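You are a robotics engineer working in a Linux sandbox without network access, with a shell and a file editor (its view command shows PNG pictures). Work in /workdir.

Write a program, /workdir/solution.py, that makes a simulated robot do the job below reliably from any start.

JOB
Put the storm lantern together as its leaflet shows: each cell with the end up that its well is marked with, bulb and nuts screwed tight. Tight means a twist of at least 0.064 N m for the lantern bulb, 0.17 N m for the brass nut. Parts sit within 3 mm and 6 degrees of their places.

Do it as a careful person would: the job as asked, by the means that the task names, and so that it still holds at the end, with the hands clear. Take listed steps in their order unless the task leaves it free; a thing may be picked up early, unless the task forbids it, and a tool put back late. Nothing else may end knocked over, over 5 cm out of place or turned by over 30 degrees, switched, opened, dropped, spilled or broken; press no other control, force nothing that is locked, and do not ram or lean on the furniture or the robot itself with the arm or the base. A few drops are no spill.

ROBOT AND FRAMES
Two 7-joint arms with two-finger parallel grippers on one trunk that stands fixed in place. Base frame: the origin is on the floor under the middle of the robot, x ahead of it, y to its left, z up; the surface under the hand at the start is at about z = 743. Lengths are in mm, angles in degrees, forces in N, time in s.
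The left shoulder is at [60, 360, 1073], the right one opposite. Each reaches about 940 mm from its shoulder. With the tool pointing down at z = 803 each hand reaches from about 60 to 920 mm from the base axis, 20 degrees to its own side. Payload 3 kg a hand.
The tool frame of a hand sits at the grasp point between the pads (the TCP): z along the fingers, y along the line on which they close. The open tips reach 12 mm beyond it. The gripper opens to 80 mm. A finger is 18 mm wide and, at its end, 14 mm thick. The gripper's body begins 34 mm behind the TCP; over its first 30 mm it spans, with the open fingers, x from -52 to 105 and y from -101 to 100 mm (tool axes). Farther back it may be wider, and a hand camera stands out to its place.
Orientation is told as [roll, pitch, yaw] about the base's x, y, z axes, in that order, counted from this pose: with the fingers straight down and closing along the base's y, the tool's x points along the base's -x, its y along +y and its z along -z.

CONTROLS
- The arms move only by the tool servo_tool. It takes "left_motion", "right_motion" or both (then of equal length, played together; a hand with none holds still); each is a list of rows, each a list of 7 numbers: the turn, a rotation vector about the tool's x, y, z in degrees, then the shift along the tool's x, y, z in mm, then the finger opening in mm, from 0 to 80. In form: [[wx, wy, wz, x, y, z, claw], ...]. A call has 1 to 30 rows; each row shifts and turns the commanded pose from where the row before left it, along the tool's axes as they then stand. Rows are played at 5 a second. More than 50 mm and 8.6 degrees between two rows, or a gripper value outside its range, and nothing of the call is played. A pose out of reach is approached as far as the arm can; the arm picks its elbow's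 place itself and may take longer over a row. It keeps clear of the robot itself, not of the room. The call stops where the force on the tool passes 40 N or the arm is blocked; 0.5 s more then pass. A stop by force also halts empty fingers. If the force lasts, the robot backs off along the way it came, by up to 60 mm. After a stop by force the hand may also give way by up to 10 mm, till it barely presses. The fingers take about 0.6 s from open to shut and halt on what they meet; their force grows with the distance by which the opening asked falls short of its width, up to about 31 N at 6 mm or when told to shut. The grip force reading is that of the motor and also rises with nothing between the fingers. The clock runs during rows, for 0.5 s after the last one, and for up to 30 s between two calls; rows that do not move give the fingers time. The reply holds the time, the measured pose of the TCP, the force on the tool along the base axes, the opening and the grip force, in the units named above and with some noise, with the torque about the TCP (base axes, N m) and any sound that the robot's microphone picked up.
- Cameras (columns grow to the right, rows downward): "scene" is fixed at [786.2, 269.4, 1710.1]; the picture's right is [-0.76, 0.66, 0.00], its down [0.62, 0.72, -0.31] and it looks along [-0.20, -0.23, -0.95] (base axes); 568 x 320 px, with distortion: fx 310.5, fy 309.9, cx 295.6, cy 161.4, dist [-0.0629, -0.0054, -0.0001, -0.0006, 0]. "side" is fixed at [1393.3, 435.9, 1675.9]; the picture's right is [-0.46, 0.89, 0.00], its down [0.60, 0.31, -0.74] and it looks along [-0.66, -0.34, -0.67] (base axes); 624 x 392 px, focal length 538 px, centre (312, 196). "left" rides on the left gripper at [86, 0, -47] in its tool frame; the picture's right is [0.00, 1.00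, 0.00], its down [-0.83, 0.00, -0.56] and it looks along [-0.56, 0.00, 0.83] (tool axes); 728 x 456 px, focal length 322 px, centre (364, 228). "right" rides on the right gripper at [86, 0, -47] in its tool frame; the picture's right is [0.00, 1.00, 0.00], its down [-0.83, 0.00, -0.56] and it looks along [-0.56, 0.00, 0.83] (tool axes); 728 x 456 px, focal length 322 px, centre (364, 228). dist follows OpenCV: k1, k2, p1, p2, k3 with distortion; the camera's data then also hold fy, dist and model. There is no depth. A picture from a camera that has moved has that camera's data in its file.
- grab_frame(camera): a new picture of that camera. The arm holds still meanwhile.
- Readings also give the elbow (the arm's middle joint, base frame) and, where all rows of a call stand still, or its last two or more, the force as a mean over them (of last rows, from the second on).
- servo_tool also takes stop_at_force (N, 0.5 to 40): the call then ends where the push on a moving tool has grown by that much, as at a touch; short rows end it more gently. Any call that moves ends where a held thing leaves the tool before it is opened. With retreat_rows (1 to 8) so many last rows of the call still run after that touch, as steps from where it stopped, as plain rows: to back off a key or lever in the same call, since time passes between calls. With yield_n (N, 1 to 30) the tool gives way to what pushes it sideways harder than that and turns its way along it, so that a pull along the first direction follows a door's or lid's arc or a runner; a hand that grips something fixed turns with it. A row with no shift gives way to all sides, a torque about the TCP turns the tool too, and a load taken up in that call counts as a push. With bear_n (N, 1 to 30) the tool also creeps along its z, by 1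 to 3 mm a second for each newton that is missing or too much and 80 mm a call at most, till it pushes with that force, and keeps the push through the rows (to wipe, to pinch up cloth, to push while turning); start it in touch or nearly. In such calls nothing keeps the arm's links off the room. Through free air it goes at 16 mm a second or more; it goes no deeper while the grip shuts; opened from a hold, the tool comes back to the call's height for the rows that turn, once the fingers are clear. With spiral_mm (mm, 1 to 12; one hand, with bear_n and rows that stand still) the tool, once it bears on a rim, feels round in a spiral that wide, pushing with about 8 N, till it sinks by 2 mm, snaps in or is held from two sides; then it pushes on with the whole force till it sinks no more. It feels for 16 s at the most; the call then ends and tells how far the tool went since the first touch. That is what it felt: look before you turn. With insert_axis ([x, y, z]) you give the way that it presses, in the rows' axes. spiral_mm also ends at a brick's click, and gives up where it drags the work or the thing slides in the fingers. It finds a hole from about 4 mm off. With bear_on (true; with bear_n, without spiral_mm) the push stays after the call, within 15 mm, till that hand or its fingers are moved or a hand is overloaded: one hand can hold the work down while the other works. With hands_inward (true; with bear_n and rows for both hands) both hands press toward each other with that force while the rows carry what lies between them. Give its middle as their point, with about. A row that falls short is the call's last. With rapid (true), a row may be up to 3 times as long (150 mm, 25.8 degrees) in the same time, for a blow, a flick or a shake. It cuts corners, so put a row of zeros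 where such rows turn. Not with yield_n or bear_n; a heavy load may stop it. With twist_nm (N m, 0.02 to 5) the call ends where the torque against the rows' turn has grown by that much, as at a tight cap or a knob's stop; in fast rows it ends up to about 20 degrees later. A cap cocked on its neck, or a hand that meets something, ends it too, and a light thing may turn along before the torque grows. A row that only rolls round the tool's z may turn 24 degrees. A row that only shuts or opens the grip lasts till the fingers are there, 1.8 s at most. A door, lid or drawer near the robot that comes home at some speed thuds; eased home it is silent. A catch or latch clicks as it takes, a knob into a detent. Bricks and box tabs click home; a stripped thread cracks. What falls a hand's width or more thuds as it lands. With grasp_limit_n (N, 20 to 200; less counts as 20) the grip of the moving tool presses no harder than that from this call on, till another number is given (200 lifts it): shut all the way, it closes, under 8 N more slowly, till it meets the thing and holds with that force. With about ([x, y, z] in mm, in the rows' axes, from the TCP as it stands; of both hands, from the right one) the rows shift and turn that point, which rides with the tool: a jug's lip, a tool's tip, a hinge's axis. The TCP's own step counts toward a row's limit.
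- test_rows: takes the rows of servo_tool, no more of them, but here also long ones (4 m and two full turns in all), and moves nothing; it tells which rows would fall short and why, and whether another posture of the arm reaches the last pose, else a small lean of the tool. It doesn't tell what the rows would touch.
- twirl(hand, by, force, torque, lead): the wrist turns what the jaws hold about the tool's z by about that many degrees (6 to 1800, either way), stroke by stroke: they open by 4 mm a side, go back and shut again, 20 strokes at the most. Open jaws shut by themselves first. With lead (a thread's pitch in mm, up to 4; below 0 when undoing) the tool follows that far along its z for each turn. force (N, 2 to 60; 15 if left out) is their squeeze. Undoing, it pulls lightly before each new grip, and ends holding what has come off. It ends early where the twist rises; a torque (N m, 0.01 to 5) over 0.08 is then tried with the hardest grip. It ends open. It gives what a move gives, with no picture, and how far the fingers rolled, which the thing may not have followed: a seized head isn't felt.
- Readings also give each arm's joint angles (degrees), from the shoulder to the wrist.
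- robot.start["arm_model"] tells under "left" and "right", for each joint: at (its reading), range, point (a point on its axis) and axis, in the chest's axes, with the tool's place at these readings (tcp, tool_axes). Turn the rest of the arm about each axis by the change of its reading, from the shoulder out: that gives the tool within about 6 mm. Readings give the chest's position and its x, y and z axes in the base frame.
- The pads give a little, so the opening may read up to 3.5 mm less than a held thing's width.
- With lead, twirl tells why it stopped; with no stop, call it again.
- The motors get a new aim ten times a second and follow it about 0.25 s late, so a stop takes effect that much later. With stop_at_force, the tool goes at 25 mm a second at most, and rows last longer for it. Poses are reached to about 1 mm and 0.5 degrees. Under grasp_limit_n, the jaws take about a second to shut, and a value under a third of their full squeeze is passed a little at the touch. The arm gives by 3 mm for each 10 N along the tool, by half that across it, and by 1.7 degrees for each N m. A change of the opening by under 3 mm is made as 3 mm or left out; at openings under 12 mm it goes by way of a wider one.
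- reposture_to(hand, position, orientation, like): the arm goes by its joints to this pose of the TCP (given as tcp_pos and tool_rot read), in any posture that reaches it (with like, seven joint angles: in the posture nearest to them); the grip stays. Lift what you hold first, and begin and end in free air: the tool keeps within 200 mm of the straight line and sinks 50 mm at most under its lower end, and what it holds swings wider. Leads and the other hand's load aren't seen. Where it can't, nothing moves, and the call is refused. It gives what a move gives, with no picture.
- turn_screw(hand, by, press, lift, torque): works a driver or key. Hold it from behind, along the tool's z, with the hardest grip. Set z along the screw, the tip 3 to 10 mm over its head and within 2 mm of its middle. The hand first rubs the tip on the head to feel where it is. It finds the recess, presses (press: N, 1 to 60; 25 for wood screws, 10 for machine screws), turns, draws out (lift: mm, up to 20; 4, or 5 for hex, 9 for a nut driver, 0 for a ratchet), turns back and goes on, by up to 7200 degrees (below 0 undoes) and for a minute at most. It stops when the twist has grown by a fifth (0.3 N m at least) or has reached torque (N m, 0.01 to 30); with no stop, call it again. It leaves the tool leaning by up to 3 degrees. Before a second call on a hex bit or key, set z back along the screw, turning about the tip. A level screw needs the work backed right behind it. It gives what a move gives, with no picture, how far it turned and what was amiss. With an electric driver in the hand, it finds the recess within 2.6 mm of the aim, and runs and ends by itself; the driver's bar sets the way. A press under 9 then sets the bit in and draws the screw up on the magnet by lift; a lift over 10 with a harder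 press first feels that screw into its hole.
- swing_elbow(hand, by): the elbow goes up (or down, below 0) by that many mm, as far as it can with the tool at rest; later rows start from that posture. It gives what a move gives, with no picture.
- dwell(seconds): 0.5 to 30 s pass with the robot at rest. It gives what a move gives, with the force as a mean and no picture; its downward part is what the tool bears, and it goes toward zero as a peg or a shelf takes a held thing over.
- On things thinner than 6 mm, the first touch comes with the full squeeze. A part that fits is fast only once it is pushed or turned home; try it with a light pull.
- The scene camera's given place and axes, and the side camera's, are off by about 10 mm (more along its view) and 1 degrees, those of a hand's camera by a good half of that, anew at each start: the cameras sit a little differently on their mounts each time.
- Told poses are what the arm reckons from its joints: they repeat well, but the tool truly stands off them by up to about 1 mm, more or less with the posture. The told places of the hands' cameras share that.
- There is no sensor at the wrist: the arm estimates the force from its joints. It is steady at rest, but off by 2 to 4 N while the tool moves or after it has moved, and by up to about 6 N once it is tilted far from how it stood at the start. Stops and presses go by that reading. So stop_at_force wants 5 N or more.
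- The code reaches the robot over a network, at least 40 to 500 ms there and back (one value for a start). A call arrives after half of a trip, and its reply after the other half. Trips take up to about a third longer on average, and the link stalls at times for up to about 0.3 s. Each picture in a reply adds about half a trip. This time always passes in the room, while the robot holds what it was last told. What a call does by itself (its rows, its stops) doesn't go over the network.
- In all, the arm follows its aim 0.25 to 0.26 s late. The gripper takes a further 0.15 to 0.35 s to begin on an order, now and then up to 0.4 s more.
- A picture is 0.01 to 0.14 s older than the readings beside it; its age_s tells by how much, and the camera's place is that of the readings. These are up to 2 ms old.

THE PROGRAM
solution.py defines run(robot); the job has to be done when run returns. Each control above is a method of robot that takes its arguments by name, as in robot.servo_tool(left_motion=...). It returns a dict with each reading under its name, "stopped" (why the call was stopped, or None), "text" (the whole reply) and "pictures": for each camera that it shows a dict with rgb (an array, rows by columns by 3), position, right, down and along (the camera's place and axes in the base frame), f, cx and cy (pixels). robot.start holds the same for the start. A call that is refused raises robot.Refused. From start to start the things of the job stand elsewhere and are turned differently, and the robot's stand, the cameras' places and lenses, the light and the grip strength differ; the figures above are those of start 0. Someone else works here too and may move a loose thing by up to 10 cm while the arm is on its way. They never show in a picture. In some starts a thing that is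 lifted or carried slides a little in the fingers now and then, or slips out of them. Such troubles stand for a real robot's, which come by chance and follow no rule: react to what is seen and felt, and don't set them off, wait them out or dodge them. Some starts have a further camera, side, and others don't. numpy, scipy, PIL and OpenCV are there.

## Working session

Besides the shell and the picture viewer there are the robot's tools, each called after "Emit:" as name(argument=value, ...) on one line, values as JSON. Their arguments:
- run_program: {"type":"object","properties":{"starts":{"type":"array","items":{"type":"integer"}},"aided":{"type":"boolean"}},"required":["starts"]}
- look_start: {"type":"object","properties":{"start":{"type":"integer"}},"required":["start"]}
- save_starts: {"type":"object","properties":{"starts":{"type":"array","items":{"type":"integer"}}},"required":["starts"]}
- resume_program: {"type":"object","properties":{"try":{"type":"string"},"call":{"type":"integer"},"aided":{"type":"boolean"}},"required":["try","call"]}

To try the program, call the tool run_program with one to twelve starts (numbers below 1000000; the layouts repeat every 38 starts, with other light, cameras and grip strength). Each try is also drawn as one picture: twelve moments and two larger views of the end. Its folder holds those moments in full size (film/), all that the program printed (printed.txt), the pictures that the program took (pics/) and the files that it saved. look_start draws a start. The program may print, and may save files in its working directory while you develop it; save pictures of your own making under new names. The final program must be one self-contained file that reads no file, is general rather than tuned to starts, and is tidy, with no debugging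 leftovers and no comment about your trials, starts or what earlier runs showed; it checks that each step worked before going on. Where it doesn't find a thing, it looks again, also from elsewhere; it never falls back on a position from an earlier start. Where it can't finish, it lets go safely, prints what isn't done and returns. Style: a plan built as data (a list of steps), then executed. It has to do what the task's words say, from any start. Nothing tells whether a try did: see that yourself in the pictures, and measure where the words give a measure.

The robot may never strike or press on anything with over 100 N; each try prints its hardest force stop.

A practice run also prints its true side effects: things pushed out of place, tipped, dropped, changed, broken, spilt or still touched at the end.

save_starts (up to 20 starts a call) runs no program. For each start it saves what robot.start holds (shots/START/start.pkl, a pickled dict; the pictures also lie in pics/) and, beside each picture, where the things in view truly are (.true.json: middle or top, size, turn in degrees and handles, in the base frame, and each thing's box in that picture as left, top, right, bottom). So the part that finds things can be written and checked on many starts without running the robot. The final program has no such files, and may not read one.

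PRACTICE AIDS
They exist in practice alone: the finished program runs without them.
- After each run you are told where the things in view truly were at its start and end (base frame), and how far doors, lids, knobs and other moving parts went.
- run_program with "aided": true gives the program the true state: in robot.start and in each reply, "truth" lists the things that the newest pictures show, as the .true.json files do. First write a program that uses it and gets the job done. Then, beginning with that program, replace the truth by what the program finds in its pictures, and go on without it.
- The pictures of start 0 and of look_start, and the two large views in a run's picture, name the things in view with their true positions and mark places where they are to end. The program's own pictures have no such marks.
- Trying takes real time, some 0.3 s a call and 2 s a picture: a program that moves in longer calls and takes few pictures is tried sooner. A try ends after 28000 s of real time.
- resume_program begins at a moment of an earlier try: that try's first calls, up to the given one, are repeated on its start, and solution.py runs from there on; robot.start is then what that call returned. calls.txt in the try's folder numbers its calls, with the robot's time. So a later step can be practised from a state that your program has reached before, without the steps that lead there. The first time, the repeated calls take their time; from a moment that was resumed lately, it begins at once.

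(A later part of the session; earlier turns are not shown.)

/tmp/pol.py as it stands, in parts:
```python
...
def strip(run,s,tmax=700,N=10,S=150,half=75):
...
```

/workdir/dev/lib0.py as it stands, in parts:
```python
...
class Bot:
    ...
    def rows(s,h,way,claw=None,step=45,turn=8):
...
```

View /tmp/m.png

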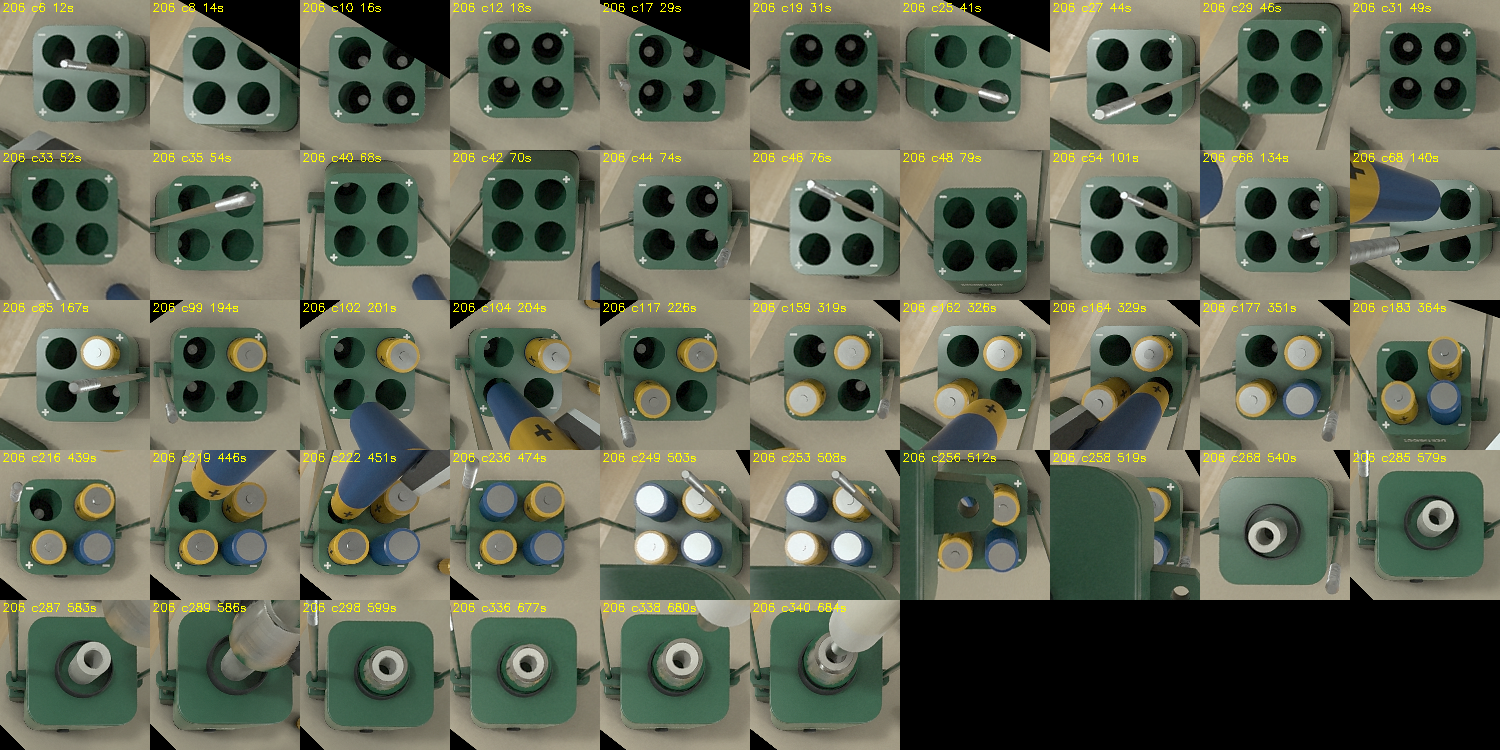

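```bash
cd /workdir; cat > /tmp/pol2.py <<'E'
import sys; sys.path.insert(0,'/tmp')
from pol import *
run=sys.argv[1]; rows=[]
for s in map(int,sys.argv[2:]):
    o=strip(run,s,tmax=1000,S=180)
    def cells(im):
        h=cv2.cvtColor(im,cv2.COLOR_BGR2HSV); H,Sa,V=[h[...,i].astype(int) for i in range(3)]
        m=(((H>14)&(H<32))|((H>100)&(H<125)))&(Sa>110)&(V>60)
        q=[m[a:a+55,b:b+55].mean() for a in (35,90) for b in (35,90)]
        return min(q) if max(q)<0.62 else 0
    best=sorted(o,key=lambda x:-cells(x[1]))[:3]
    rows.append(np.hstack([o[min(3,len(o)-1)][1]]+[im for _,im in sorted(best,key=lambda x:x[0])]))
if len(rows)%2: rows.append(rows[0]*0)
cv2.imwrite('/tmp/m.png',np.vstack([np.hstack([rows[i],np.full((180,12,3),255,np.uint8),rows[i+1]]) for i in range(0,len(rows),2)]))
E
python3 /tmp/pol2.py 055 200 201 202 203 204 205 206 207 208 209 210 211
```

```text
(no output)
```

View /tmp/m.png

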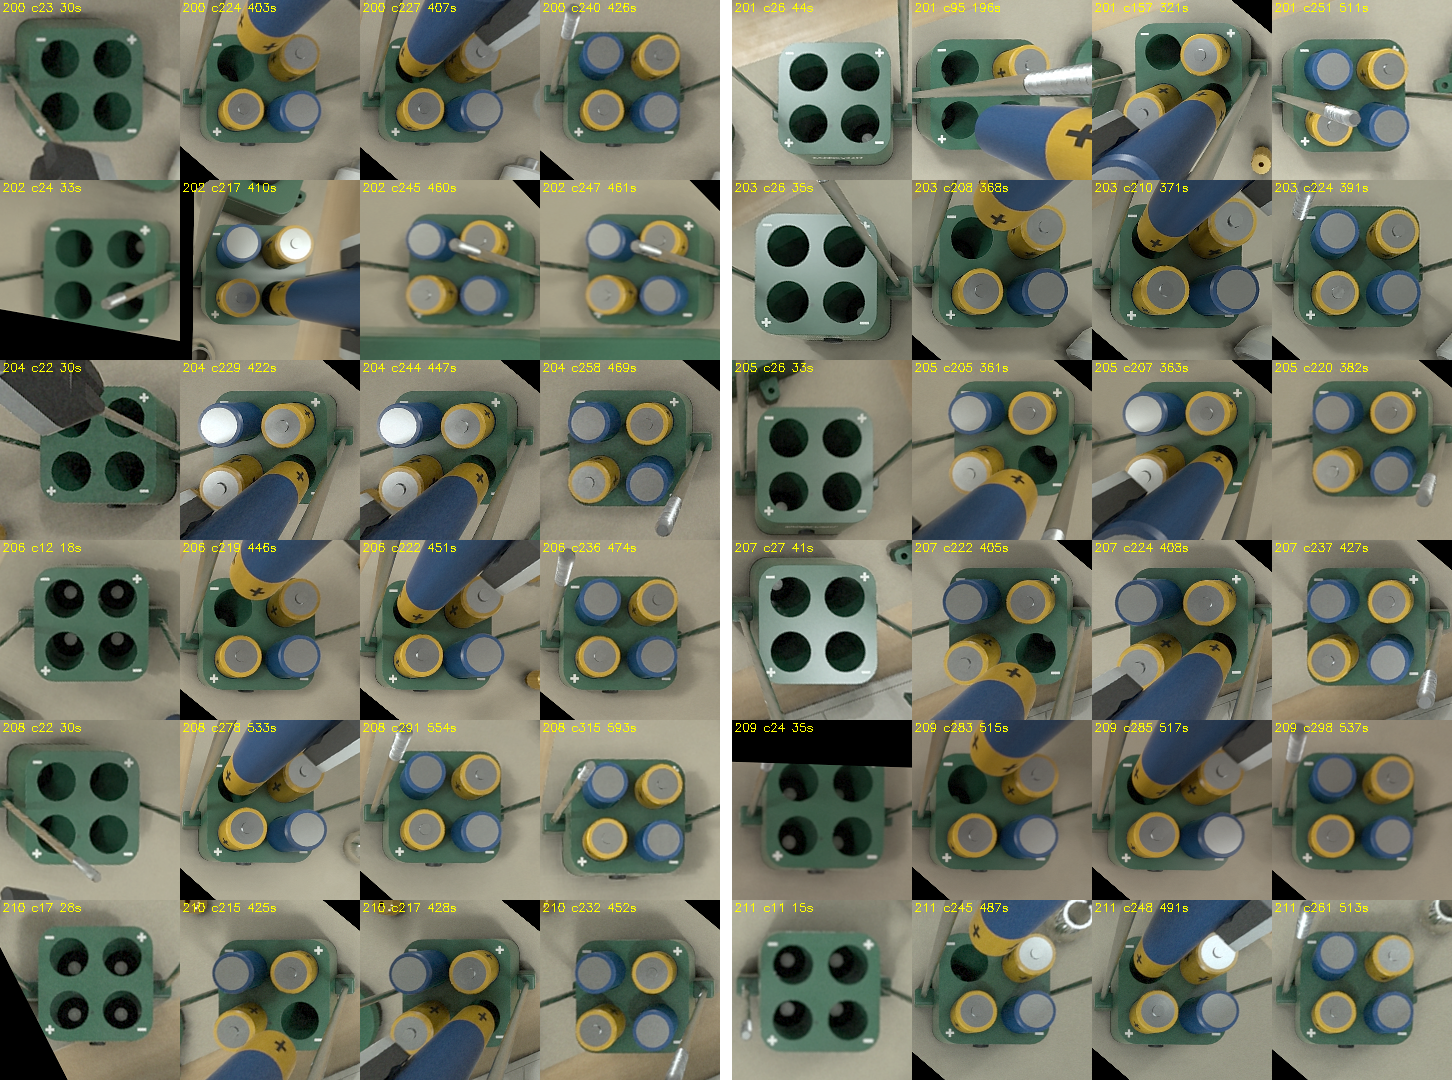

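```bash
cd /workdir; ls -lt /tmp/*.py | head -20; echo; cat /tmp/r.py; echo ----; cat dev/build.sh; echo ----; cat dev/dbg.py; echo ----; grep -l -i "undo\|loosen\|probe" runs/*/printed.txt | tail; ls runs | sed 's/_start.*//' | uniq -c | tail -25
```

```text
-rw-r--r-- 1 agent agent    758 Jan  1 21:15 /tmp/pol2.py
-rw-r--r-- 1 agent agent   1804 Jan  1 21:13 /tmp/pol.py
-rw-r--r-- 1 agent agent   1488 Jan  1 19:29 /tmp/r.py
-rw-r--r-- 1 agent agent   2253 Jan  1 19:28 /tmp/ed7.py
-rw-r--r-- 1 agent agent    298 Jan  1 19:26 /tmp/v.py
-rw-r--r-- 1 agent agent    687 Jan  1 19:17 /tmp/th.py
-rw-r--r-- 1 agent agent    334 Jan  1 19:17 /tmp/ed6.py
-rw-r--r-- 1 agent agent   2041 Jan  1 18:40 /tmp/ed5.py
-rw-r--r-- 1 agent agent   1128 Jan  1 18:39 /tmp/t34.py
-rw-r--r-- 1 agent agent    740 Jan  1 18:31 /tmp/d9n.py
-rw-r--r-- 1 agent agent   1745 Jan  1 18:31 /tmp/ed4.py
-rw-r--r-- 1 agent agent 105823 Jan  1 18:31 /tmp/keep_v2.py
-rw-r--r-- 1 agent agent    655 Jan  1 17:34 /tmp/tl.py
-rw-r--r-- 1 agent agent    645 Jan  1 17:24 /tmp/cov.py
-rw-r--r-- 1 agent agent   1285 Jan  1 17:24 /tmp/t161.py
-rw-r--r-- 1 agent agent   5831 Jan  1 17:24 /tmp/ed3.py
-rw-r--r-- 1 agent agent   9076 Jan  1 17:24 /tmp/p6_v2.py
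-rw-r--r-- 1 agent agent  19602 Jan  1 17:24 /tmp/p5_v2.py
-rw-r--r-- 1 agent agent    666 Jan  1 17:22 /tmp/pic.py
-rw-r--r-- 1 agent agent    605 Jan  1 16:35 /tmp/t9.py


def _nut(b,old): return [p for p in b.parts if p.kind.name=='brass nut' and p is not old][0]
def _test(job,_):
    b,h,pl=job.bench,job.hands,job.hands.planner; K=KINDS['brass nut']; slide=Planner.slide
    ns=[p for p in b.parts if p.kind is K]; opts=[(hold_at(16,s*44,r),24.2) for r in range(0,360,15) for s in (1,-1)]
    g,n=min(((g,n) for n in ns for a in b.arms for g in pl.grasps(a,n,opts)),key=lambda x:x[0].cost); other=[p for p in ns if p is not n][0]
    lay=pl.lay_down(g.arm,n,g.hold,g.width,(75,),lambda:n.middle[0]>380)
    lay=pl.lay_down(g.arm,n,g.hold,g.width,(75,),lambda:True) if lay is None else lay
    h.pick(n,g); h.put_down(g.arm,lay); b.seek(n); DEBUG('HARNESS laid',P(_nut(b,other).pose))
    for lo,hi in ((0,99),(27,99),(22,27)):
        Planner.slide=lambda s,p,g,goals,cost,w: slide(s,p,[x for x in g if lo<x.width<hi and angle_between(x.hold[2,:3],-Z)>=0 and (p.pose@inverse(x.hold))[2,2]>-.9],goals,cost,w)
        try: h.drag_out([_nut(b,other)])
        except Trouble as t: DEBUG('HARNESS trouble',TRACE())
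        DEBUG('HARNESS dragged',P(_nut(b,other).pose),[(t['centre'],t['tilt']) for t in _VIEWS[-1]['truth'] or [] if t['name']=='brass nut'])
    Planner.slide=slide; b.parts.remove(other); b.parts.append(Part(KINDS['bulb stand'],other.pose))
    place=[s.place for s in build_plan(b.marks) if s.place and s.place.kind is K][0]
    arm=h.fetch(place); DEBUG('HARNESS fetched',arm.side); h.retire()
    raise SystemExit
Job.bring_in_reach=_test
----
#!/bin/bash
# build.sh tailfile -> solution.py
cd /workdir/dev
cat p0_head.py p1_geom.py p2_shapes.py p2_parts.py p2_view.py p2_find.py p3_arm.py p4_bench.py p5_plan.py p6_hands.py p7_job.py p8_run.py "$@" > ../solution.py
python3 -m py_compile ../solution.py
----


import pickle as _pk, time as _tm, os as _os, traceback as _tb
_VIEWS=[]; _LOG=open('log.txt','w')
def DEBUG(*a):
    print('%.0f'%max(x.reply['t'] for x in _B[0].arms), '#%d'%(len(_VIEWS)-1), *[np.round(x,2) if isinstance(x,(float,np.ndarray,np.floating)) else x for x in a],file=_LOG,flush=True)
def look(self):
    r=self.robot.grab_frame(camera=self.side); pic=r['pictures'][self.side]
    v=View(self,pic)
    _VIEWS.append(dict(side=self.side,tool=self.tool.copy(),width=self.width,pic={k:pic[k] for k in pic if k!='rgb'},t=self.reply['t'],mount=self.mount_error.copy(),
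        jpg=cv2.imencode('.png',np.asarray(pic['rgb']))[1],truth=r.get('truth'),
        held=self.held and (self.held.kind.name,self.hold.copy()),tag=TAG[0],parts=_B and [(p.kind.name,p.pose.copy(),p.placed) for p in _B[0].standing()]))
    v.n=len(_VIEWS)-1
    return v
Arm.look=look
TAG=['']; _B=[]
def SAVE():
    _pk.dump(_VIEWS,open('views.pkl','wb'))
def STATE(b,name):
    _pk.dump(dict(t=max(a.reply['t'] for a in b.arms),base=b.base.pose,parts=[(p.kind.name,p.pose,p.placed) for p in b.parts],border=b.border,marks=b.marks,mount=[a.mount_error for a in b.arms],
      arms=[(a.opening,a.held and b.parts.index(a.held),a.hold,a.aim) for a in b.arms]),open(name+'.pkl','wb'))
    DEBUG('STATE',name)
def RESTORE(b,f):
    d=_pk.load(open(f,'rb')); b.base=Part(KINDS['base'],d['base'],True); b.parts=[Part(KINDS[n],p,pl) for n,p,pl in d['parts']]; b.border=d['border']; b.marks=d['marks']; b.home=b.base.pose
    for a,m,(o,h,hold,aim) in zip(b.arms,d['mount'],d['arms']): a.mount_error=m; a.opening=o; a.held=None if h is None else b.parts[h]; a.hold=hold
def P(p): return '[%.1f %.1f %.1f|t%.1f y%.1f]'%(*p[:3,3],angle_between(p[:3,2],Z),bearing(p[:3,0]))

def TRUE(arm,place,gently):
    if not _DEEP[0] or not gently: return ''
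    arm.look(); return [(t['name'][-4:],t['yaw'],t['centre'][2],t['tilt']) for t in _VIEWS[-1]['truth'] or [] if t['name'] in('brass nut','lantern bulb','lantern base') and t['centre'][2]>800]
_DEEP=[0]

def TRACE(): return str(__import__('sys').exc_info()[1])+' @ '+' < '.join('%s:%d'%(f.name,f.lineno) for f in _tb.extract_tb(__import__('sys').exc_info()[2])[::-1])
def MARK(plan):
    b=_B[0]; k=sum(s.done for s in plan); TAG[0]=plan[k].title
    _pk.dump(dict(t=max(a.reply['t'] for a in b.arms),base=b.base.pose,parts=[(p.kind.name,p.pose,p.placed) for p in b.parts],border=b.border,marks=b.marks,mount=[a.mount_error for a in b.arms],
      arms=[(a.opening,a.held and b.parts.index(a.held),a.hold,a.aim) for a in b.arms],k=k,calls=_N[0],
      places=[(0,0)]*_K[0]+[(s.place and s.place.part in b.parts and [b.parts.index(s.place.part)],s.place and s.place.turns) for s in plan]),open('k%02d.pkl'%(k+_K[0]),'wb'))
    return 'k%d call %d'%(k+_K[0],_N[0])
_K=[0]
_N=[0]
class _Counted:
    def __init__(s,r): s.r=r
    def __getattr__(s,n):
        v=getattr(s.r,n)
        if n in('start','Refused'): return v
        def f(**k):
            out=v(**k); _N[0]+=1
            snd=__import__('re').findall(r'[^\n]*(?:sound|microphone|thud|click|crack|hear)[^\n]*',out.get('text',''))
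            if out.get('stopped') and not k.get('stop_at_force') and not k.get('twist_nm') or snd: DEBUG('CALL',_N[0],n,out.get('stopped'),snd)
            return out
        return f
_run=run; _init=Bench.__init__
def _binit(s,r): _init(s,r); _B[:]=[s]
Bench.__init__=_binit
def run(robot):
    t=_tm.time()
    try: _run(_Counted(robot))
    except SystemExit: pass
    except Exception: print(_tb.format_exc()[-900:])
    finally: SAVE(); print('real %.0f cpu %.0f'%(_tm.time()-t,_tm.process_time()))
Arm.force=property(lambda a: np.array(a.reply[a.side+'_contact_force'],float))
----
      1 030
      4 031
      1 032
     12 033
     12 034
      1 035
      1 036
      1 037
     12 038
      1 039
     12 040
      1 041
      1 042
     12 043
     12 044
      1 045
     12 046
      1 048
     12 049
      2 050
      1 051
      1 052
      1 053
      2 054
     12 055
```

```bash
cd /workdir; cat dev/p3_arm.py; tail -45 runs/055_start205/calls.txt
```

```text
# ---------------------------------------------------------------- arms

OPEN = 80.0
FINGER_REACH = 12.0
FLIP = np.diag([-1.0, 1.0, -1.0])       # the tool's axes where its told angles are zero
DRAWN_IN = (-35, 0, 118, 0, 97)         # second to sixth joint, with the hand high and near the shoulder
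HAND_BOXES = [((-21, -102, -112), (21, 102, -34)),    # body
              ((-52, -16, -83), (-21, 16, -46)),      # box on its back
              ((21, -5, -100), (80, 5, -72)),         # camera stalk
              ((75, -13, -83), (111, 13, -47)),       # camera
              ((-26, -60, -112), (26, 60, -72)),      # shoulder of the body
              ((-32, -32, -112), (32, 32, -88))]      # flange


def told_angles(tool):
    """Roll, pitch and yaw of a tool pose."""
    axes = tool[:3, :3] @ FLIP
    yaw = bearing(axes[:, 0])
    rest = turn(-yaw * Z)[:3, :3] @ axes
    return [bearing((rest[1, 1], -rest[1, 2])), bearing((rest[0, 0], -rest[2, 0])), yaw]


def finger_boxes(opening):
    boxes = []
    for side in (1, -1):
        for half_x, inner, outer, back, front in ((9, 0, 14.5, -8, FINGER_REACH), (10.5, 8, 26, -34, -8)):
            ys = sorted([side * (opening / 2 + inner), side * (opening / 2 + outer)])
            boxes.append(((-half_x, ys[0], back), (half_x, ys[1], front)))
    return boxes


def hand_gap(tool, boxes, points):
    """Least distance, up to 40 mm, from the hand's boxes and its wrist to any of the points."""
    local = apply(inverse(tool), points)
    low, high = np.array(HAND_BOXES + boxes, float).transpose(1, 0, 2)
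    local = local[(local[:, 2] < high[:, 2].max() + 40) & (np.abs(local) < (150, 150, 300)).all(axis=1)]
    if not len(local):
        return 40.0
    outside = np.maximum(np.maximum(low[:, None] - local, local - high[:, None]), 0)
    gap = np.sqrt(np.einsum('bij,bij->bi', outside, outside).min())
    wrist = np.hypot(np.maximum(np.hypot(local[:, 0], local[:, 1]) - 45, 0), np.maximum(local[:, 2] + 110, 0))
    return float(min(gap, wrist.min(), 40.0))


def box_corners(box, margin=0.0):
    ends = np.add(box, [[-margin], [margin]])
    return np.array([(x, y, z) for x in ends[:, 0] for y in ends[:, 1] for z in ends[:, 2]])


def hand_corners(tool, boxes):
    return apply(tool, np.concatenate([box_corners(box) for box in HAND_BOXES + boxes]))


def wrist_underside(tool):
    ball = unit([-Z] + [heading(angle) - 0.6 * Z for angle in range(0, 360, 45)])
    return np.concatenate(apply(tool, [(0, 0, -170), (0, 0, -245)])[:, None] + 62 * ball)


@lru_cache
def hand_shape(opening):
    return Shape(*[Body([(0.5, low[2]), (0.5, high[2])], at=np.add(low, high)[:2] / 2,
                        core=np.subtract(high, low)[:2] / 2) for low, high in HAND_BOXES + finger_boxes(opening)])


def segment_gap(a, b, points):
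    along = np.clip((points - a) @ (b - a) / ((b - a) @ (b - a)), 0, 1)
    return float(np.linalg.norm(points - a - along[:, None] * (b - a), axis=1).min())


class Trouble(Exception):
    """A step did not work out; the message says what was seen or felt."""


class Arm:
    """One arm: its kinematics, its moves and its camera."""

    def __init__(self, robot, side):
        self.robot, self.side = robot, side
        model = robot.start['arm_model'][side]
        chest = np.eye(4)
        chest[:3, :3] = np.array(robot.start['chest axes']).T
        chest[:3, 3] = robot.start['chest position']
        self.rest_joints = np.array(model['at'], float)
        self.limits = np.array(model['range'], float)
        self.points = apply(chest, model['point'])
        self.axes = unit(np.array(model['axis']) @ chest[:3, :3].T)
        self.rest_tool = shift(apply(chest, model['tcp']))
        self.rest_tool[:3, :3] = Rotation.from_matrix(chest[:3, :3] @ np.array(model['tool_axes']).T).as_matrix()
        self.roll_sign = np.sign(self.axes[6] @ self.rest_tool[:3, 2])
        self.shoulder = self.points[0]
        self.mount_error = np.zeros(6)
        self.opening = OPEN
        self.held = None        # the part in the fingers
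        self.hold = None        # its pose in the tool frame
        self.held_width = 0.0
        self.setbacks = 0       # how often there was trouble since it was gripped
        self.idle_twists = []   # readings of the twist with empty fingers; their mean is its true zero
        self.take(robot.start)
        self.aim = self.tool

    # -- readings

    def take(self, reply):
        self.reply = reply
        self.tool = shift(reply[self.side + '_tcp_pos'])
        angles = Rotation.from_euler('xyz', reply[self.side + '_tool_rot'], degrees=True)
        self.tool[:3, :3] = angles.as_matrix() @ FLIP
        self.joints = np.array(reply[self.side + '_joint angles'], float)
        self.width = reply[self.side + '_grip_width']
        self.twist = float(reply[self.side + '_wrist_torque'] @ self.tool[:3, 2])
        if self.held:
            self.held.pose = self.tool @ self.hold

    def boxes(self):
        """The fingers, and what they hold, as boxes in the tool frame."""
        if not self.held:
            return finger_boxes(self.opening)
        cloud = apply(self.hold, self.held.kind.shape.cloud)
        return finger_boxes(self.width) + [(cloud.min(axis=0), cloud.max(axis=0))]

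    def look(self):
        picture = self.robot.grab_frame(camera=self.side)['pictures'][self.side]
        return View(self, picture)

    # -- kinematics

    def forward(self, joints):
        chain, points, axes = np.eye(4), [], []
        for point, axis, angle in zip(self.points, self.axes, joints - self.rest_joints):
            points.append(chain[:3, :3] @ point + chain[:3, 3])
            axes.append(chain[:3, :3] @ axis)
            joint = turn(axis * angle)
            joint[:3, 3] = point - joint[:3, :3] @ point
            chain = chain @ joint
        return chain @ self.rest_tool, np.array(points), np.array(axes)

    def posture(self, tool):
        """Joint angles that reach the pose with the elbow up and room to spare, or None."""
        if np.linalg.norm(tool[:3, 3] - 207 * tool[:3, 2] - self.shoulder) > 805:
            return None
        first = self.axes[0][2] * bearing(tool[:3, 3] - 207 * tool[:3, 2] - self.shoulder)
        joints = np.array([first, 15, 0, 110, 0, 60, 0.0])
        joints[6] = self.roll_sign * bearing((inverse(self.forward(joints)[0]) @ tool)[:3, 0])
        for _ in range(30):
            now, points, axes = self.forward(joints)
            error = np.r_[(tool[:3, 3] - now[:3, 3]) / 300, now[:3, :3] @ np.radians(turn_between(now, tool))]
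            if np.linalg.norm(error) < 0.002:
                break
            jacobian = np.r_[np.cross(axes, now[:3, 3] - points).T / 300, axes.T]
            jacobian[:, 2] = 0
            step = np.degrees(jacobian.T @ np.linalg.solve(jacobian @ jacobian.T + 1e-3 * np.eye(6), error))
            joints = joints + step * min(1, 30 / np.abs(step).max())
            joints[3] = max(joints[3], 31)
        else:
            return None
        middle = self.limits[6].mean()
        joints[6] = middle + wrap(joints[6] - middle)
        return joints if self.joint_room(joints) > 2 else None

    def joint_room(self, joints):
        return float(np.minimum(joints - self.limits[:, 0], self.limits[:, 1] - joints).min())

    def roll_room(self, joints):
        """How far the wrist can still roll clockwise."""
        return float(np.max(self.roll_sign * (self.limits[6] - joints[6])))

    def link_gap(self, joints, points):
        """Least distance to any of the points from the forearm, from its bulge on the inner side and from the wrist."""
        tool, at, axes = self.forward(joints)
        bulge = at[4] - np.sign(self.shoulder[1]) * 82 * axes[5]
        rods = (at[3], at[4], 65), (bulge + 0.5 * (at[3] - at[4]), bulge, 58), (at[4], apply(tool, (0, 0, -207)), 58)
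        return min(segment_gap(a, b, points) - radius for a, b, radius in rods)

    def drawn_in(self, joints, share):
        """The posture with the hand drawn in and up by that share, facing the same way."""
        return joints + share * (np.r_[joints[0], DRAWN_IN, joints[6]] - joints)

    # -- moves

    def rows(self, way, step, swing):
        rows, pose = [], self.aim
        for goal in way:
            rotation, offset = turn_between(pose, goal).round(4), (goal[:3, 3] - pose[:3, 3]).round(4)
            pace = swing if rotation[:2].any() or offset.any() else 2.6 * swing
            count = max(1, int(np.ceil(max(np.linalg.norm(offset) / step, np.linalg.norm(rotation) / pace))))
            for _ in range(count):
                along = pose[:3, :3].T @ offset / count
                rows.append([float(v) for v in (*rotation / count, *along, self.opening)])
                pose = pose @ shift(along) @ turn(rotation / count)
        return rows

    def play(self, rows, **options):
        """Send rows; returns why they were stopped, or None."""
        for first in range(0, len(rows), 30):
            self.take(self.robot.servo_tool(**{self.side + '_motion': rows[first:first + 30]}, **options))
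            if self.reply['stopped']:
                break
        return self.reply['stopped']

    def at(self, pose):
        return distance(self.tool, pose) < 0.9 and np.linalg.norm(turn_between(self.tool, pose)) < 0.7

    def follow(self, way, step=30.0, swing=8.0, **options):
        """Go through the poses in straight lines; returns why it was stopped, or None."""
        stopped = self.play(self.rows(way, step, swing) + [[0.0] * 6 + [self.opening]], **options)
        self.aim = way[-1] if self.at(way[-1]) and not stopped else self.tool
        return stopped

    def move(self, *way, step=30.0, **options):
        """A move that has to arrive."""
        for _ in range(3):
            stopped = self.follow(way, step, **options)
            if stopped:
                raise Trouble(f'the {self.side} arm {stopped}')
            if self.at(way[-1]):
                return
            way = way[-1:]
        DEBUG('short', self.side, (way[-1] - self.tool)[:3, 3], turn_between(self.tool, way[-1]), self.joints, self.posture(way[-1]), self.reply['text'].split('chest axes')[1][50:])
        if distance(self.tool, way[-1]) > 3:
            raise Trouble(f'the {self.side} arm falls short of its goal')

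    def creep(self, *way):
        """A slow move among things, which ends at a touch."""
        self.move(*way, step=5.0, stop_at_force=9)

    def hop(self, joints, goal, splits=2):
        """One move by the joints; if the robot finds no way, it is made in halves."""
        try:
            self.take(self.robot.reposture_to(hand=self.side, position=goal[:3, 3].tolist(),
                                              orientation=told_angles(goal), like=joints.tolist()))
        except self.robot.Refused:
            DEBUG('refused', self.joints, joints)
            if not splits:
                raise
            halfway = (self.joints + joints) / 2
            self.hop(halfway, self.forward(halfway)[0], splits - 1)
            self.hop(joints, goal, splits - 1)
        self.aim = self.tool
        if self.reply['stopped']:
            raise Trouble(f"the {self.side} arm {self.reply['stopped']}")

    def swing(self, postures, goal):
        """Go through the postures by the joints, in hops short enough to stay near straight, and end at the pose."""
        hops = []
        for a, b in zip(postures, postures[1:]):
            if np.abs(b - a).max() > 0.5:
                trace = [self.forward(joints)[0] for joints in np.linspace(a, b, 7)]
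                count = int(max(sum(map(distance, trace, trace[1:])) / 480, np.abs(b - a).max() / 160)) + 1
                hops += list(np.linspace(a, b, count + 1)[1:])
        for joints in hops[:-1]:
            self.hop(joints, self.forward(joints)[0])
        self.hop(postures[-1], goal)

    def grip(self, opening):
        self.opening = float(np.clip(opening, 0, OPEN))
        self.play([[0.0] * 6 + [self.opening]])
698 1185.9 s servo_tool
699 1194.3 s servo_tool
700 1195.5 s servo_tool
701 1197.6 s servo_tool
702 1198.5 s servo_tool
703 1199.6 s servo_tool
704 1200.7 s servo_tool
705 1201.9 s servo_tool
706 1203.0 s servo_tool
707 1211.4 s servo_tool
708 1212.5 s servo_tool
709 1213.7 s servo_tool
710 1214.7 s servo_tool
711 1214.7 s grab_frame
712 1215.8 s servo_tool
713 1218.0 s reposture_to
714 1220.1 s reposture_to
715 1223.1 s reposture_to
716 1223.2 s grab_frame
717 1224.3 s servo_tool
718 1224.4 s grab_frame
719 1226.9 s servo_tool
720 1227.0 s grab_frame
721 1228.3 s servo_tool
722 1229.6 s servo_tool
723 1230.6 s servo_tool
724 1231.5 s servo_tool
725 1232.7 s servo_tool
726 1233.8 s servo_tool
727 1242.2 s servo_tool
728 1243.3 s servo_tool
729 1245.5 s servo_tool
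730 1246.6 s servo_tool
731 1247.6 s servo_tool
732 1248.8 s servo_tool
733 1250.0 s servo_tool
734 1251.1 s servo_tool
735 1260.2 s servo_tool
736 1261.4 s servo_tool
737 1262.5 s servo_tool
738 1263.5 s servo_tool
739 1263.6 s grab_frame
740 1265.4 s dwell
741 1266.5 s servo_tool
742 1268.9 s reposture_to
```

```bash
cd /workdir; cat dev/deep.py; echo ----; cat dev/res.py | head -40; echo ----; grep -l "(' nut'" runs/*/log.txt; for f in $(grep -l "(' nut'" runs/*/log.txt | tail -1); do grep -E "STEP|stroke.*\[\(" $f | cut -c1-260 | tail -30; done; sed -n '/def shut_on/,/def close_on/p' solution.py; sed -n '/def withdraw/,/^    def [a-z_]*(self/p' solution.py | head -30
```

```text
_DEEP[0]=1
----

def RESUME(run,k):
    global build_plan
    f='/workdir/runs/%s/k%02d.pkl'%(run,k); d=_pk.load(open(f,'rb')); _K[0]=k; _N[0]=d['calls']; bp=build_plan
    def clean(p):
        q=p.copy(); q[:3,:3]=Rotation.from_matrix(p[:3,:3]).as_matrix(); return q
    def survey(b):
        RESTORE(b,f)
        for p in [b.base,*b.parts]: p.pose=clean(p.pose)
    def plan(marks):
        pl=bp(marks)
        for s,(i,t) in zip(pl,d['places']):
            if i: s.place.part=_B[0].parts[i[0]]; s.place.turns=t
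        return pl[k:]
    Bench.survey=survey; build_plan=plan
----
runs/024_start0/log.txt
runs/024_start1/log.txt
runs/024_start10/log.txt
runs/024_start11/log.txt
runs/024_start12/log.txt
runs/024_start13/log.txt
runs/024_start2/log.txt
runs/024_start3/log.txt
runs/024_start4/log.txt
runs/024_start6/log.txt
runs/024_start7/log.txt
runs/024_start8/log.txt
runs/031_start10/log.txt
runs/031_start13/log.txt
runs/031_start2/log.txt
runs/031_start6/log.txt
runs/033_start10/log.txt
runs/033_start11/log.txt
runs/033_start13/log.txt
runs/033_start18/log.txt
runs/033_start2/log.txt
runs/033_start24/log.txt
runs/033_start29/log.txt
runs/033_start4/log.txt
runs/033_start5/log.txt
runs/033_start6/log.txt
runs/033_start7/log.txt
runs/033_start8/log.txt
runs/034_start1/log.txt
runs/034_start12/log.txt
runs/034_start14/log.txt
runs/034_start15/log.txt
runs/034_start16/log.txt
runs/034_start17/log.txt
runs/034_start19/log.txt
runs/034_start20/log.txt
runs/034_start21/log.txt
runs/034_start22/log.txt
runs/034_start25/log.txt
runs/034_start3/log.txt
runs/038_start26/log.txt
runs/038_start28/log.txt
runs/038_start30/log.txt
runs/038_start32/log.txt
runs/038_start33/log.txt
runs/038_start35/log.txt
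runs/038_start36/log.txt
runs/038_start37/log.txt
runs/038_start38/log.txt
runs/038_start61/log.txt
runs/038_start65/log.txt
runs/038_start69/log.txt
runs/040_start40/log.txt
runs/040_start41/log.txt
runs/040_start42/log.txt
runs/040_start43/log.txt
runs/040_start44/log.txt
runs/040_start45/log.txt
runs/040_start47/log.txt
runs/040_start64/log.txt
runs/040_start70/log.txt
runs/040_start72/log.txt
runs/040_start73/log.txt
runs/040_start99/log.txt
runs/041_start45/log.txt
runs/042_start45/log.txt
runs/043_start102/log.txt
runs/043_start103/log.txt
runs/043_start107/log.txt
runs/043_start39/log.txt
runs/043_start46/log.txt
runs/043_start48/log.txt
runs/043_start50/log.txt
runs/043_start54/log.txt
runs/043_start63/log.txt
runs/043_start76/log.txt
runs/043_start81/log.txt
runs/043_start83/log.txt
runs/044_start141/log.txt
runs/044_start49/log.txt
runs/044_start51/log.txt
runs/044_start52/log.txt
runs/044_start53/log.txt
runs/044_start55/log.txt
runs/044_start56/log.txt
runs/044_start57/log.txt
runs/044_start58/log.txt
runs/044_start59/log.txt
runs/044_start67/log.txt
runs/044_start92/log.txt
runs/045_start51/log.txt
runs/050_start114/log.txt
runs/050_start161/log.txt
runs/052_start79/log.txt
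runs/053_start79/log.txt
runs/054_start79/log.txt
runs/054_start80/log.txt
60 #19 STEP bring everything within reach k0 call 46
    def shut_on(self, arm, kind, width):
        arm.grip(0)
        found = arm.width
        if not -5 < found - width < 3:
            arm.grip(width + 12)
            raise Trouble(f'the fingers shut to {found:.0f} mm where the {kind.name} should be')

    def close_on(self, arm, part, width):
    def withdraw(self, arm, back=30.0):
        stopped = arm.follow([arm.aim @ shift(0, 0, -back)], step=15)
        if stopped:
            raise Trouble(f'the {arm.side} arm {stopped}')
        self.bench.rise(arm)

    def close_in(self, part, grasp):
```

```bash
cd /workdir; for f in runs/041_start45/log.txt runs/042_start45/log.txt runs/045_start51/log.txt; do echo "=== $f"; grep -E "STEP|stroke" $f | cut -c1-250 | tail -22; done; echo; echo "=== 044_52"; grep -E "STEP|stroke" runs/044_start52/log.txt | cut -c1-130 | tail -34
```

```text
=== runs/041_start45/log.txt
885 #-1 STEP run the first nut down k16 call 509
890 #2 stroke 128 128 lvl 0.46 slack 0.04 end -0.01 turns 0.36 [ 0.97  0.2  27.16] [-0.9  4.   1.3] 23.2 
898 #6 stroke 128 128 lvl 0.46 slack -0.11 end -0.07 turns 0.71 [ 1.66 -0.41 26.26] [-2.8  4.   1.8] 24.0 
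907 #11 stroke 128 128 lvl 0.46 slack 0.03 end -0.01 turns 1.07 [ 1.9   0.03 26.35] [-1.3  4.9  1. ] 23.5 
916 #16 stroke 128 128 lvl 0.46 slack -0.09 end -0.00 turns 1.42 [ 2.18  0.17 25.25] [-1.7  4.4  2.3] 23.5 
926 #21 stroke 128 128 lvl 0.46 slack -0.05 end -0.08 turns 1.78 [ 2.48 -0.49 26.05] [0.  6.1 1.7] 23.5 
936 #27 stroke 128 128 lvl 0.46 slack -0.14 end -0.07 turns 2.13 [ 2.61  0.63 24.35] [-0.5  5.6  0.3] 24.0 
947 #33 stroke 128 128 lvl 0.46 slack -0.14 end -0.05 turns 2.49 [ 2.52  1.22 23.84] [-1.6  4.7  0.7] 23.5 
956 #38 stroke 128 128 lvl 0.46 slack -0.07 end -0.06 turns 2.85 [ 2.09  0.76 25.55] [-0.8  7.6  4.6] 23.2 
965 #43 stroke 128 128 lvl 0.46 slack -0.06 end 0.05 turns 3.20 [ 1.83  0.4  22.95] [ 0.   7.5 -0.1] 23.5 
975 #48 stroke 128 128 lvl 0.46 slack 0.05 end -0.02 turns 3.56 [ 0.85  0.26 23.86] [1.5 6.8 1.5] 23.5 
985 #54 stroke 128 128 lvl 0.46 slack -0.03 end -0.11 turns 3.91 [ 3.15  0.39 22.75] [1.9 8.5 3. ] 23.5 
995 #60 TROUBLE the fingers shut to 0 mm where the brass nut should be @ shut_on:1538 < stroke:1957 < stroke:2195 < screw:1976 < run_down:1984 < attempt:2082
1050 #85 stroke 128 128 lvl 0.46 slack -0.22 end -0.17 turns 4.27 [ 0.81  0.98 22.5 ] [-2.6  4.8  2.3] 23.8 
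=== runs/042_start45/log.txt
885 #-1 STEP run the first nut down k16 call 509
890 #-1 stroke 128 128 lvl 0.46 slack 0.13 end 0.07 turns 0.36 [ 1.4   0.06 26.95] [-1.4  2.5  0.5] 23.2 
897 #0 stroke 128 128 lvl 0.46 slack -0.06 end -0.07 turns 0.71 [ 0.96 -1.5  26.57] [0.5 2.9 0.8] 23.8 
904 #1 stroke 128 128 lvl 0.46 slack -0.04 end -0.01 turns 1.07 [ 0.55  0.56 26.55] [-2.8  1.6  0.8] 23.8 
912 #2 stroke 128 128 lvl 0.46 slack -0.08 end 0.00 turns 1.43 [ 0.79 -0.42 25.56] [3.8 4.4 0.8] 23.5 
919 #3 stroke 128 128 lvl 0.46 slack -0.09 end -0.02 turns 1.78 [ 0.14  0.59 25.66] [-0.6  2.3  1.8] 23.2 
927 #4 stroke 128 128 lvl 0.46 slack -0.06 end -0.09 turns 2.14 [-2.000e-02  2.700e-01  2.536e+01] [-0.7  0.8  0.9] 23.8 
934 #5 stroke 128 128 lvl 0.46 slack 0.08 end 0.04 turns 2.49 [ 0.48 -0.37 24.86] [-0.5  1.8  0.7] 23.5 
942 #6 stroke 128 128 lvl 0.46 slack 0.04 end 0.11 turns 2.85 [ 0.25 -0.2  24.56] [-1.3  0.1  0.8] 23.2 
948 #7 stroke 128 128 lvl 0.46 slack 0.04 end -0.04 turns 3.20 [ 0.43  0.63 23.95] [-2.1  0.7  1.3] 23.5 
956 #8 stroke 128 128 lvl 0.46 slack -0.11 end 0.03 turns 3.56 [ 2.000e-02 -4.000e-02  2.386e+01] [-0.6  0.9  1.2] 23.8 
963 #9 stroke 128 128 lvl 0.46 slack -0.09 end -0.03 turns 3.92 [ 0.57 -0.37 23.06] [1.1 0.  0.6] 23.5 
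970 #10 stroke 128 128 lvl 0.46 slack -0.10 end -0.10 turns 4.27 [-0.07  0.55 23.06] [-1.6 -2.2  0.7] 23.2 
978 #11 stroke 128 128 lvl 0.46 slack 0.09 end -0.04 turns 4.63 [-0.36  0.4  22.86] [ 1.  -1.7  1.7] 23.8 
986 #12 stroke 128 128 lvl 0.46 slack -0.11 end 0.10 turns 4.98 [ 0.65 -0.27 21.56] [-0.1  0.1  2.3] 24.0 
994 #13 stroke 128 128 lvl 0.46 slack 0.11 end 0.01 turns 5.34 [ 0.05 -0.36 20.96] [-1.9  1.3  1.1] 23.5 
1000 #14 stroke 40 40 lvl 0.46 slack 0.05 end 0.07 turns 5.45 [ 0.28  0.18 21.06] [-0.9 -1.1  1.5] 23.8 
1011 #15 stroke 110 110 lvl 0.40 slack 0.08 end -0.03 turns 5.75 [-2.000e-02  1.400e-01  2.096e+01] [-1.4 -0.1  2. ] 24.0 
1020 #16 stroke 70 70 lvl 0.40 slack 0.03 end -0.10 turns 5.95 [-0.42  0.08 21.16] [-1.9  1.2  3.8] 23.2 
1023 #18 STEP set the second nut on its rod k17 call 602
1063 #24 STEP run the second nut down k18 call 627
1070 #24 stroke 128 128 lvl 0.46 slack -0.03 end 0.09 turns 0.36 [-0.06 -0.54 26.43] [-1.3  0.4  0.8] 23.5 
=== runs/045_start51/log.txt
1482 #-1 stroke 128 128 lvl 0.58 slack -0.15 end -0.03 turns 3.20 zero 0.01 [-3.300e-01  2.000e-02  2.325e+01] [ 0.8  0.1 -2.2] 24.0 
1491 #-1 stroke 128 128 lvl 0.58 slack 0.02 end -0.08 turns 3.56 zero 0.02 [ 0.22 -0.13 23.65] [-0.6  0.   0.1] 23.5 
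1500 #-1 stroke 128 128 lvl 0.58 slack -0.10 end 0.00 turns 3.92 zero 0.01 [-0.06 -0.05 22.65] [ 0.2 -1.  -1. ] 23.5 
1509 #-1 stroke 128 128 lvl 0.58 slack 0.09 end 0.06 turns 4.27 zero 0.01 [ 0.06 -0.45 22.25] [-0.9 -0.3  0.2] 24.0 
1518 #-1 stroke 128 128 lvl 0.58 slack -0.00 end -0.01 turns 4.63 zero 0.01 [ 0.18 -0.26 21.55] [-0.7 -0.2 -2.6] 24.0 
1527 #-1 stroke 128 128 lvl 0.58 slack -0.00 end 0.17 turns 4.98 zero 0.01 [-0.16  0.13 21.75] [-1.1 -0.8  1.1] 23.5 
1536 #-1 stroke 128 128 lvl 0.58 slack -0.02 end 0.09 turns 5.34 zero 0.02 [ 0.33 -0.51 21.15] [ 0.4 -1.5 -1. ] 23.5 
1543 #-1 stroke 39 40 lvl 0.58 slack -0.05 end 0.01 turns 5.45 zero 0.02 [-0.16  0.13 20.95] [-0.8 -0.4 -0.8] 24.0 
1554 #0 stroke 110 110 lvl 0.52 slack -0.01 end -0.04 turns 5.75 zero 0.02 [-2.000e-02  1.000e-01  2.035e+01] [-0.1  0.2 -0.4] 24.0 [('base', 150.0, 829.0, 0), ('bulb', 7.0, 850.0, 0), (' nut', 93.0, 906.0, 0), (' nut', 9.0, 906.0, 0)]
1566 #1 stroke 70 70 lvl 0.52 slack -0.01 end -0.03 turns 5.95 zero 0.03 [ 0.4  -0.24 20.45] [ 0.6 -1.  -0.5] 24.0 [('base', 150.0, 829.0, 0), ('bulb', 7.0, 850.0, 0), (' nut', 93.0, 906.0, 0), (' nut', -61.0, 906.0, 0)]
1571 #2 STEP screw the second nut tight k19 call 735
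1603 #6 stroke 108 108 lvl 0.52 slack 0.00 end 0.14 turns 6.25 zero -0.17 [-0.11  0.79 21.44] [-0.3 -3.1  1.2] 23.5 [('base', 150.0, 829.0, 0), ('bulb', 7.0, 850.0, 0), (' nut', 93.0, 906.0, 0), (' nut', -121.0, 906.0, 0)]
1611 #7 stroke 100 0* lvl 0.20 slack -0.13 end 0.16 turns 6.25 zero -0.17 [-0.26 -0.2  21.44] [ 1.3 -0.5  1.4] 23.8 [('base', 150.0, 829.0, 0), ('bulb', 7.0, 850.0, 0), (' nut', 93.0, 906.0, 0), (' nut', -121.0, 906.0, 0)]
1625 #8 stroke 108 108 lvl 0.52 slack -0.06 end -0.12 turns 6.55 zero -0.13 [-0.08  0.49 21.44] [ 2.1 -0.1 -0.3] 23.5 [('base', 150.0, 829.0, 0), ('bulb', 7.0, 850.0, 0), (' nut', 93.0, 906.0, 0), (' nut', -123.0, 906.0, 0)]
1631 #9 STEP screw the first nut tight k20 call 764
1663 #13 stroke 108 108 lvl 0.52 slack 0.01 end 0.00 turns 6.25 zero -0.14 [ 0.06  0.41 21.76] [-0.6 -1.6  6. ] 23.3 [('base', 149.0, 829.0, 0), ('bulb', 6.0, 850.0, 0), (' nut', 60.0, 906.0, 0), (' nut', -124.0, 906.0, 0)]
1671 #14 stroke 100 1* lvl 0.20 slack -0.23 end 0.10 turns 6.25 zero -0.14 [ 0.24 -0.25 21.06] [1.4 0.3 1.4] 24.0 [('base', 149.0, 829.0, 0), ('bulb', 6.0, 850.0, 0), (' nut', 60.0, 906.0, 0), (' nut', -124.0, 906.0, 0)]
1686 #15 stroke 108 108 lvl 0.52 slack -0.12 end 0.12 turns 6.55 zero -0.15 [-1.000e-02  1.800e-01  2.116e+01] [1.9 0.7 2.1] 23.5 [('base', 149.0, 829.0, 0), ('bulb', 6.0, 850.0, 0), (' nut', 58.0, 906.0, 0), (' nut', -124.0, 906.0, 0)]
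1691 #16 STEP go over the second nut again k21 call 795
1727 #20 stroke 108 108 lvl 0.52 slack 0.20 end 0.13 turns 6.85 zero 0.03 [ 0.06  0.51 20.82] [-0.4 -0.7 -0.5] 23.8 [('base', 149.0, 829.0, 0), ('bulb', 6.0, 850.0, 0), (' nut', 58.0, 906.0, 0), (' nut', -125.0, 906.0, 0)]
1734 #21 stroke 100 1* lvl 0.20 slack -0.18 end -0.10 turns 6.85 zero 0.03 [-0.4  -0.05 21.01] [-0.9 -0.6 -0.4] 24.0 [('base', 149.0, 829.0, 0), ('bulb', 6.0, 850.0, 0), (' nut', 58.0, 906.0, 0), (' nut', -125.0, 906.0, 0)]
1746 #22 stroke 108 108 lvl 0.52 slack 0.07 end -0.02 turns 7.15 zero 0.03 [ 0.12  0.25 21.02] [-1.2 -0.4  0.3] 23.8 [('base', 149.0, 829.0, 0), ('bulb', 6.0, 850.0, 0), (' nut', 58.0, 906.0, 0), (' nut', -125.0, 906.0, 0)]

=== 044_52
1155 #116 stroke 128 128 lvl 0.46 slack -0.00 end 0.02 turns 0.36 [ 0.23 -0.35 26.84] [-0.3  0.   0.1] 23.8 
1162 #116 stroke 128 128 lvl 0.46 slack 0.06 end 0.11 turns 0.71 [ 0.05 -0.24 26.74] [ 1.9 -0.6 -1.4] 24.1 
1170 #116 stroke 128 128 lvl 0.46 slack 0.04 end -0.07 turns 1.07 [-0.32  0.15 26.04] [-2.1  0.9 -1.2] 24.2 
1177 #116 stroke 128 128 lvl 0.46 slack 0.05 end 0.14 turns 1.42 [ 0.25 -0.48 25.74] [ 0.8 -0.7  0.2] 23.8 
1185 #116 stroke 128 128 lvl 0.46 slack 0.12 end -0.02 turns 1.78 [ 0.05  0.3  25.04] [-1.7  1.9 -1.4] 23.8 
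1192 #116 stroke 128 128 lvl 0.46 slack -0.11 end 0.08 turns 2.14 [ 0.17 -0.83 24.54] [ 5.3 -1.7  0.5] 24.1 
1200 #116 stroke 128 128 lvl 0.46 slack 0.04 end 0.07 turns 2.49 [-0.21  0.42 24.04] [-0.9  0.6 -1.4] 24.2 
1209 #116 stroke 128 128 lvl 0.46 slack -0.01 end -0.08 turns 2.85 [ 0.12 -0.42 24.14] [ 2.1  1.  -0.4] 23.8 
1216 #116 stroke 128 128 lvl 0.46 slack 0.08 end 0.06 turns 3.20 [-0.1   0.15 23.84] [-0.3 -0.8 -0.2] 23.8 
1224 #116 stroke 128 128 lvl 0.46 slack -0.05 end -0.01 turns 3.56 [ 0.15 -0.51 23.64] [-0.5  0.  -1.9] 24.1 
1232 #116 stroke 128 128 lvl 0.46 slack 0.14 end 0.18 turns 3.91 [-0.06  0.06 22.44] [0.5 0.4 1.5] 24.2 
1240 #116 stroke 128 128 lvl 0.46 slack -0.05 end 0.02 turns 4.27 [-0.06  0.06 22.54] [ 0.7 -0.3 -1.4] 23.8 
1247 #116 stroke 128 128 lvl 0.46 slack 0.11 end -0.03 turns 4.63 [-0.05 -0.25 22.04] [0.1 0.3 1.2] 23.8 
1255 #116 stroke 128 128 lvl 0.46 slack 0.03 end 0.08 turns 4.98 [ 0.37 -0.51 21.34] [ 2.8 -0.7  0.3] 24.1 
1263 #116 stroke 128 128 lvl 0.46 slack -0.01 end 0.08 turns 5.34 [-0.45  0.24 21.74] [ 1.8  0.2 -0.1] 24.2 
1270 #116 stroke 41 41 lvl 0.46 slack 0.10 end 0.04 turns 5.45 [ 0.08 -0.31 22.04] [ 0.5 -0.2  0.8] 23.8 
1280 #116 stroke 110 109 lvl 0.40 slack 0.13 end 0.09 turns 5.75 [-0.12 -0.07 21.74] [ 0.7 -0.6  1.2] 23.8 
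1290 #116 stroke 70 70 lvl 0.40 slack -0.07 end 0.06 turns 5.95 [ 1.000e-02 -1.200e-01  2.154e+01] [1.9 0.  1.3] 23.8 
1294 #117 STEP screw the second nut tight k19 call 699
1316 #120 stroke 110 109 lvl 0.40 slack 0.07 end -0.16 turns 6.25 [-1.000e-02  5.000e-01  2.099e+01] [-2.6 -1.3 -0.3] 24.1 
1329 #120 stroke 110 110 lvl 0.40 slack 0.06 end 0.04 turns 6.56 [-0.43  0.41 21.49] [ 3.   0.7 -0.7] 24.0 
1336 #120 stroke 15 15 lvl 0.40 slack 0.04 end -0.04 turns 6.60 [ 0.7   0.   21.39] [ 4.7  3.6 -1. ] 23.8 
1342 #120 stroke 80 15* lvl 0.19 slack 0.22 end 0.09 turns 6.64 [ 0.41  0.21 21.49] [ 2.  -0.9  0.7] 23.8 
1345 #121 STEP screw the first nut tight k20 call 727
1372 #124 stroke 110 110 lvl 0.40 slack 0.15 end 0.01 turns 6.25 [ 0.55  0.14 21.83] [-1.8 -1.2  3.3] 23.9 
1385 #124 stroke 110 110 lvl 0.40 slack -0.07 end 0.11 turns 6.56 [ 0.09  0.32 21.03] [ 2.3 -0.9 -0.5] 24.1 
1392 #124 stroke 15 15 lvl 0.40 slack 0.09 end -0.01 turns 6.60 [-0.1  -0.51 21.03] [ 0.  -0.3  1. ] 24.2 
1401 #124 stroke 80 63* lvl 0.19 slack 0.10 end 0.08 turns 6.78 [-0.28  0.17 21.13] [ 1.8 -0.5  0.8] 23.8 
1405 #125 STEP go over the second nut again k21 call 759
1424 #128 stroke 110 17* lvl 0.40 slack 0.01 end -0.09 turns 6.69 [-1.000e-02 -3.600e-01  2.071e+01] [-0.6 -1.1  1.5] 23.9 
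1436 #128 stroke 110 109 lvl 0.40 slack 0.12 end -0.01 turns 6.99 [ 0.65  0.42 20.62] [-2.   0.3 -1.3] 24.0 
1450 #128 stroke 108 108 lvl 0.40 slack 0.06 end -0.05 turns 7.29 [-0.09  0.11 21.11] [1.6 0.4 1.9] 23.8 
1461 #128 stroke 80 80 lvl 0.19 slack 0.11 end -0.01 turns 7.51 [ 2.000e-02 -1.700e-01  2.101e+01] [ 1.5 -0.9  2.1] 23.9 
1468 #128 stroke 80 14* lvl 0.19 slack -0.04 end 0.08 turns 7.55 [-6.000e-02  2.000e-02  2.081e+01] [ 0.3 -0.2  0. ] 23.8 
```

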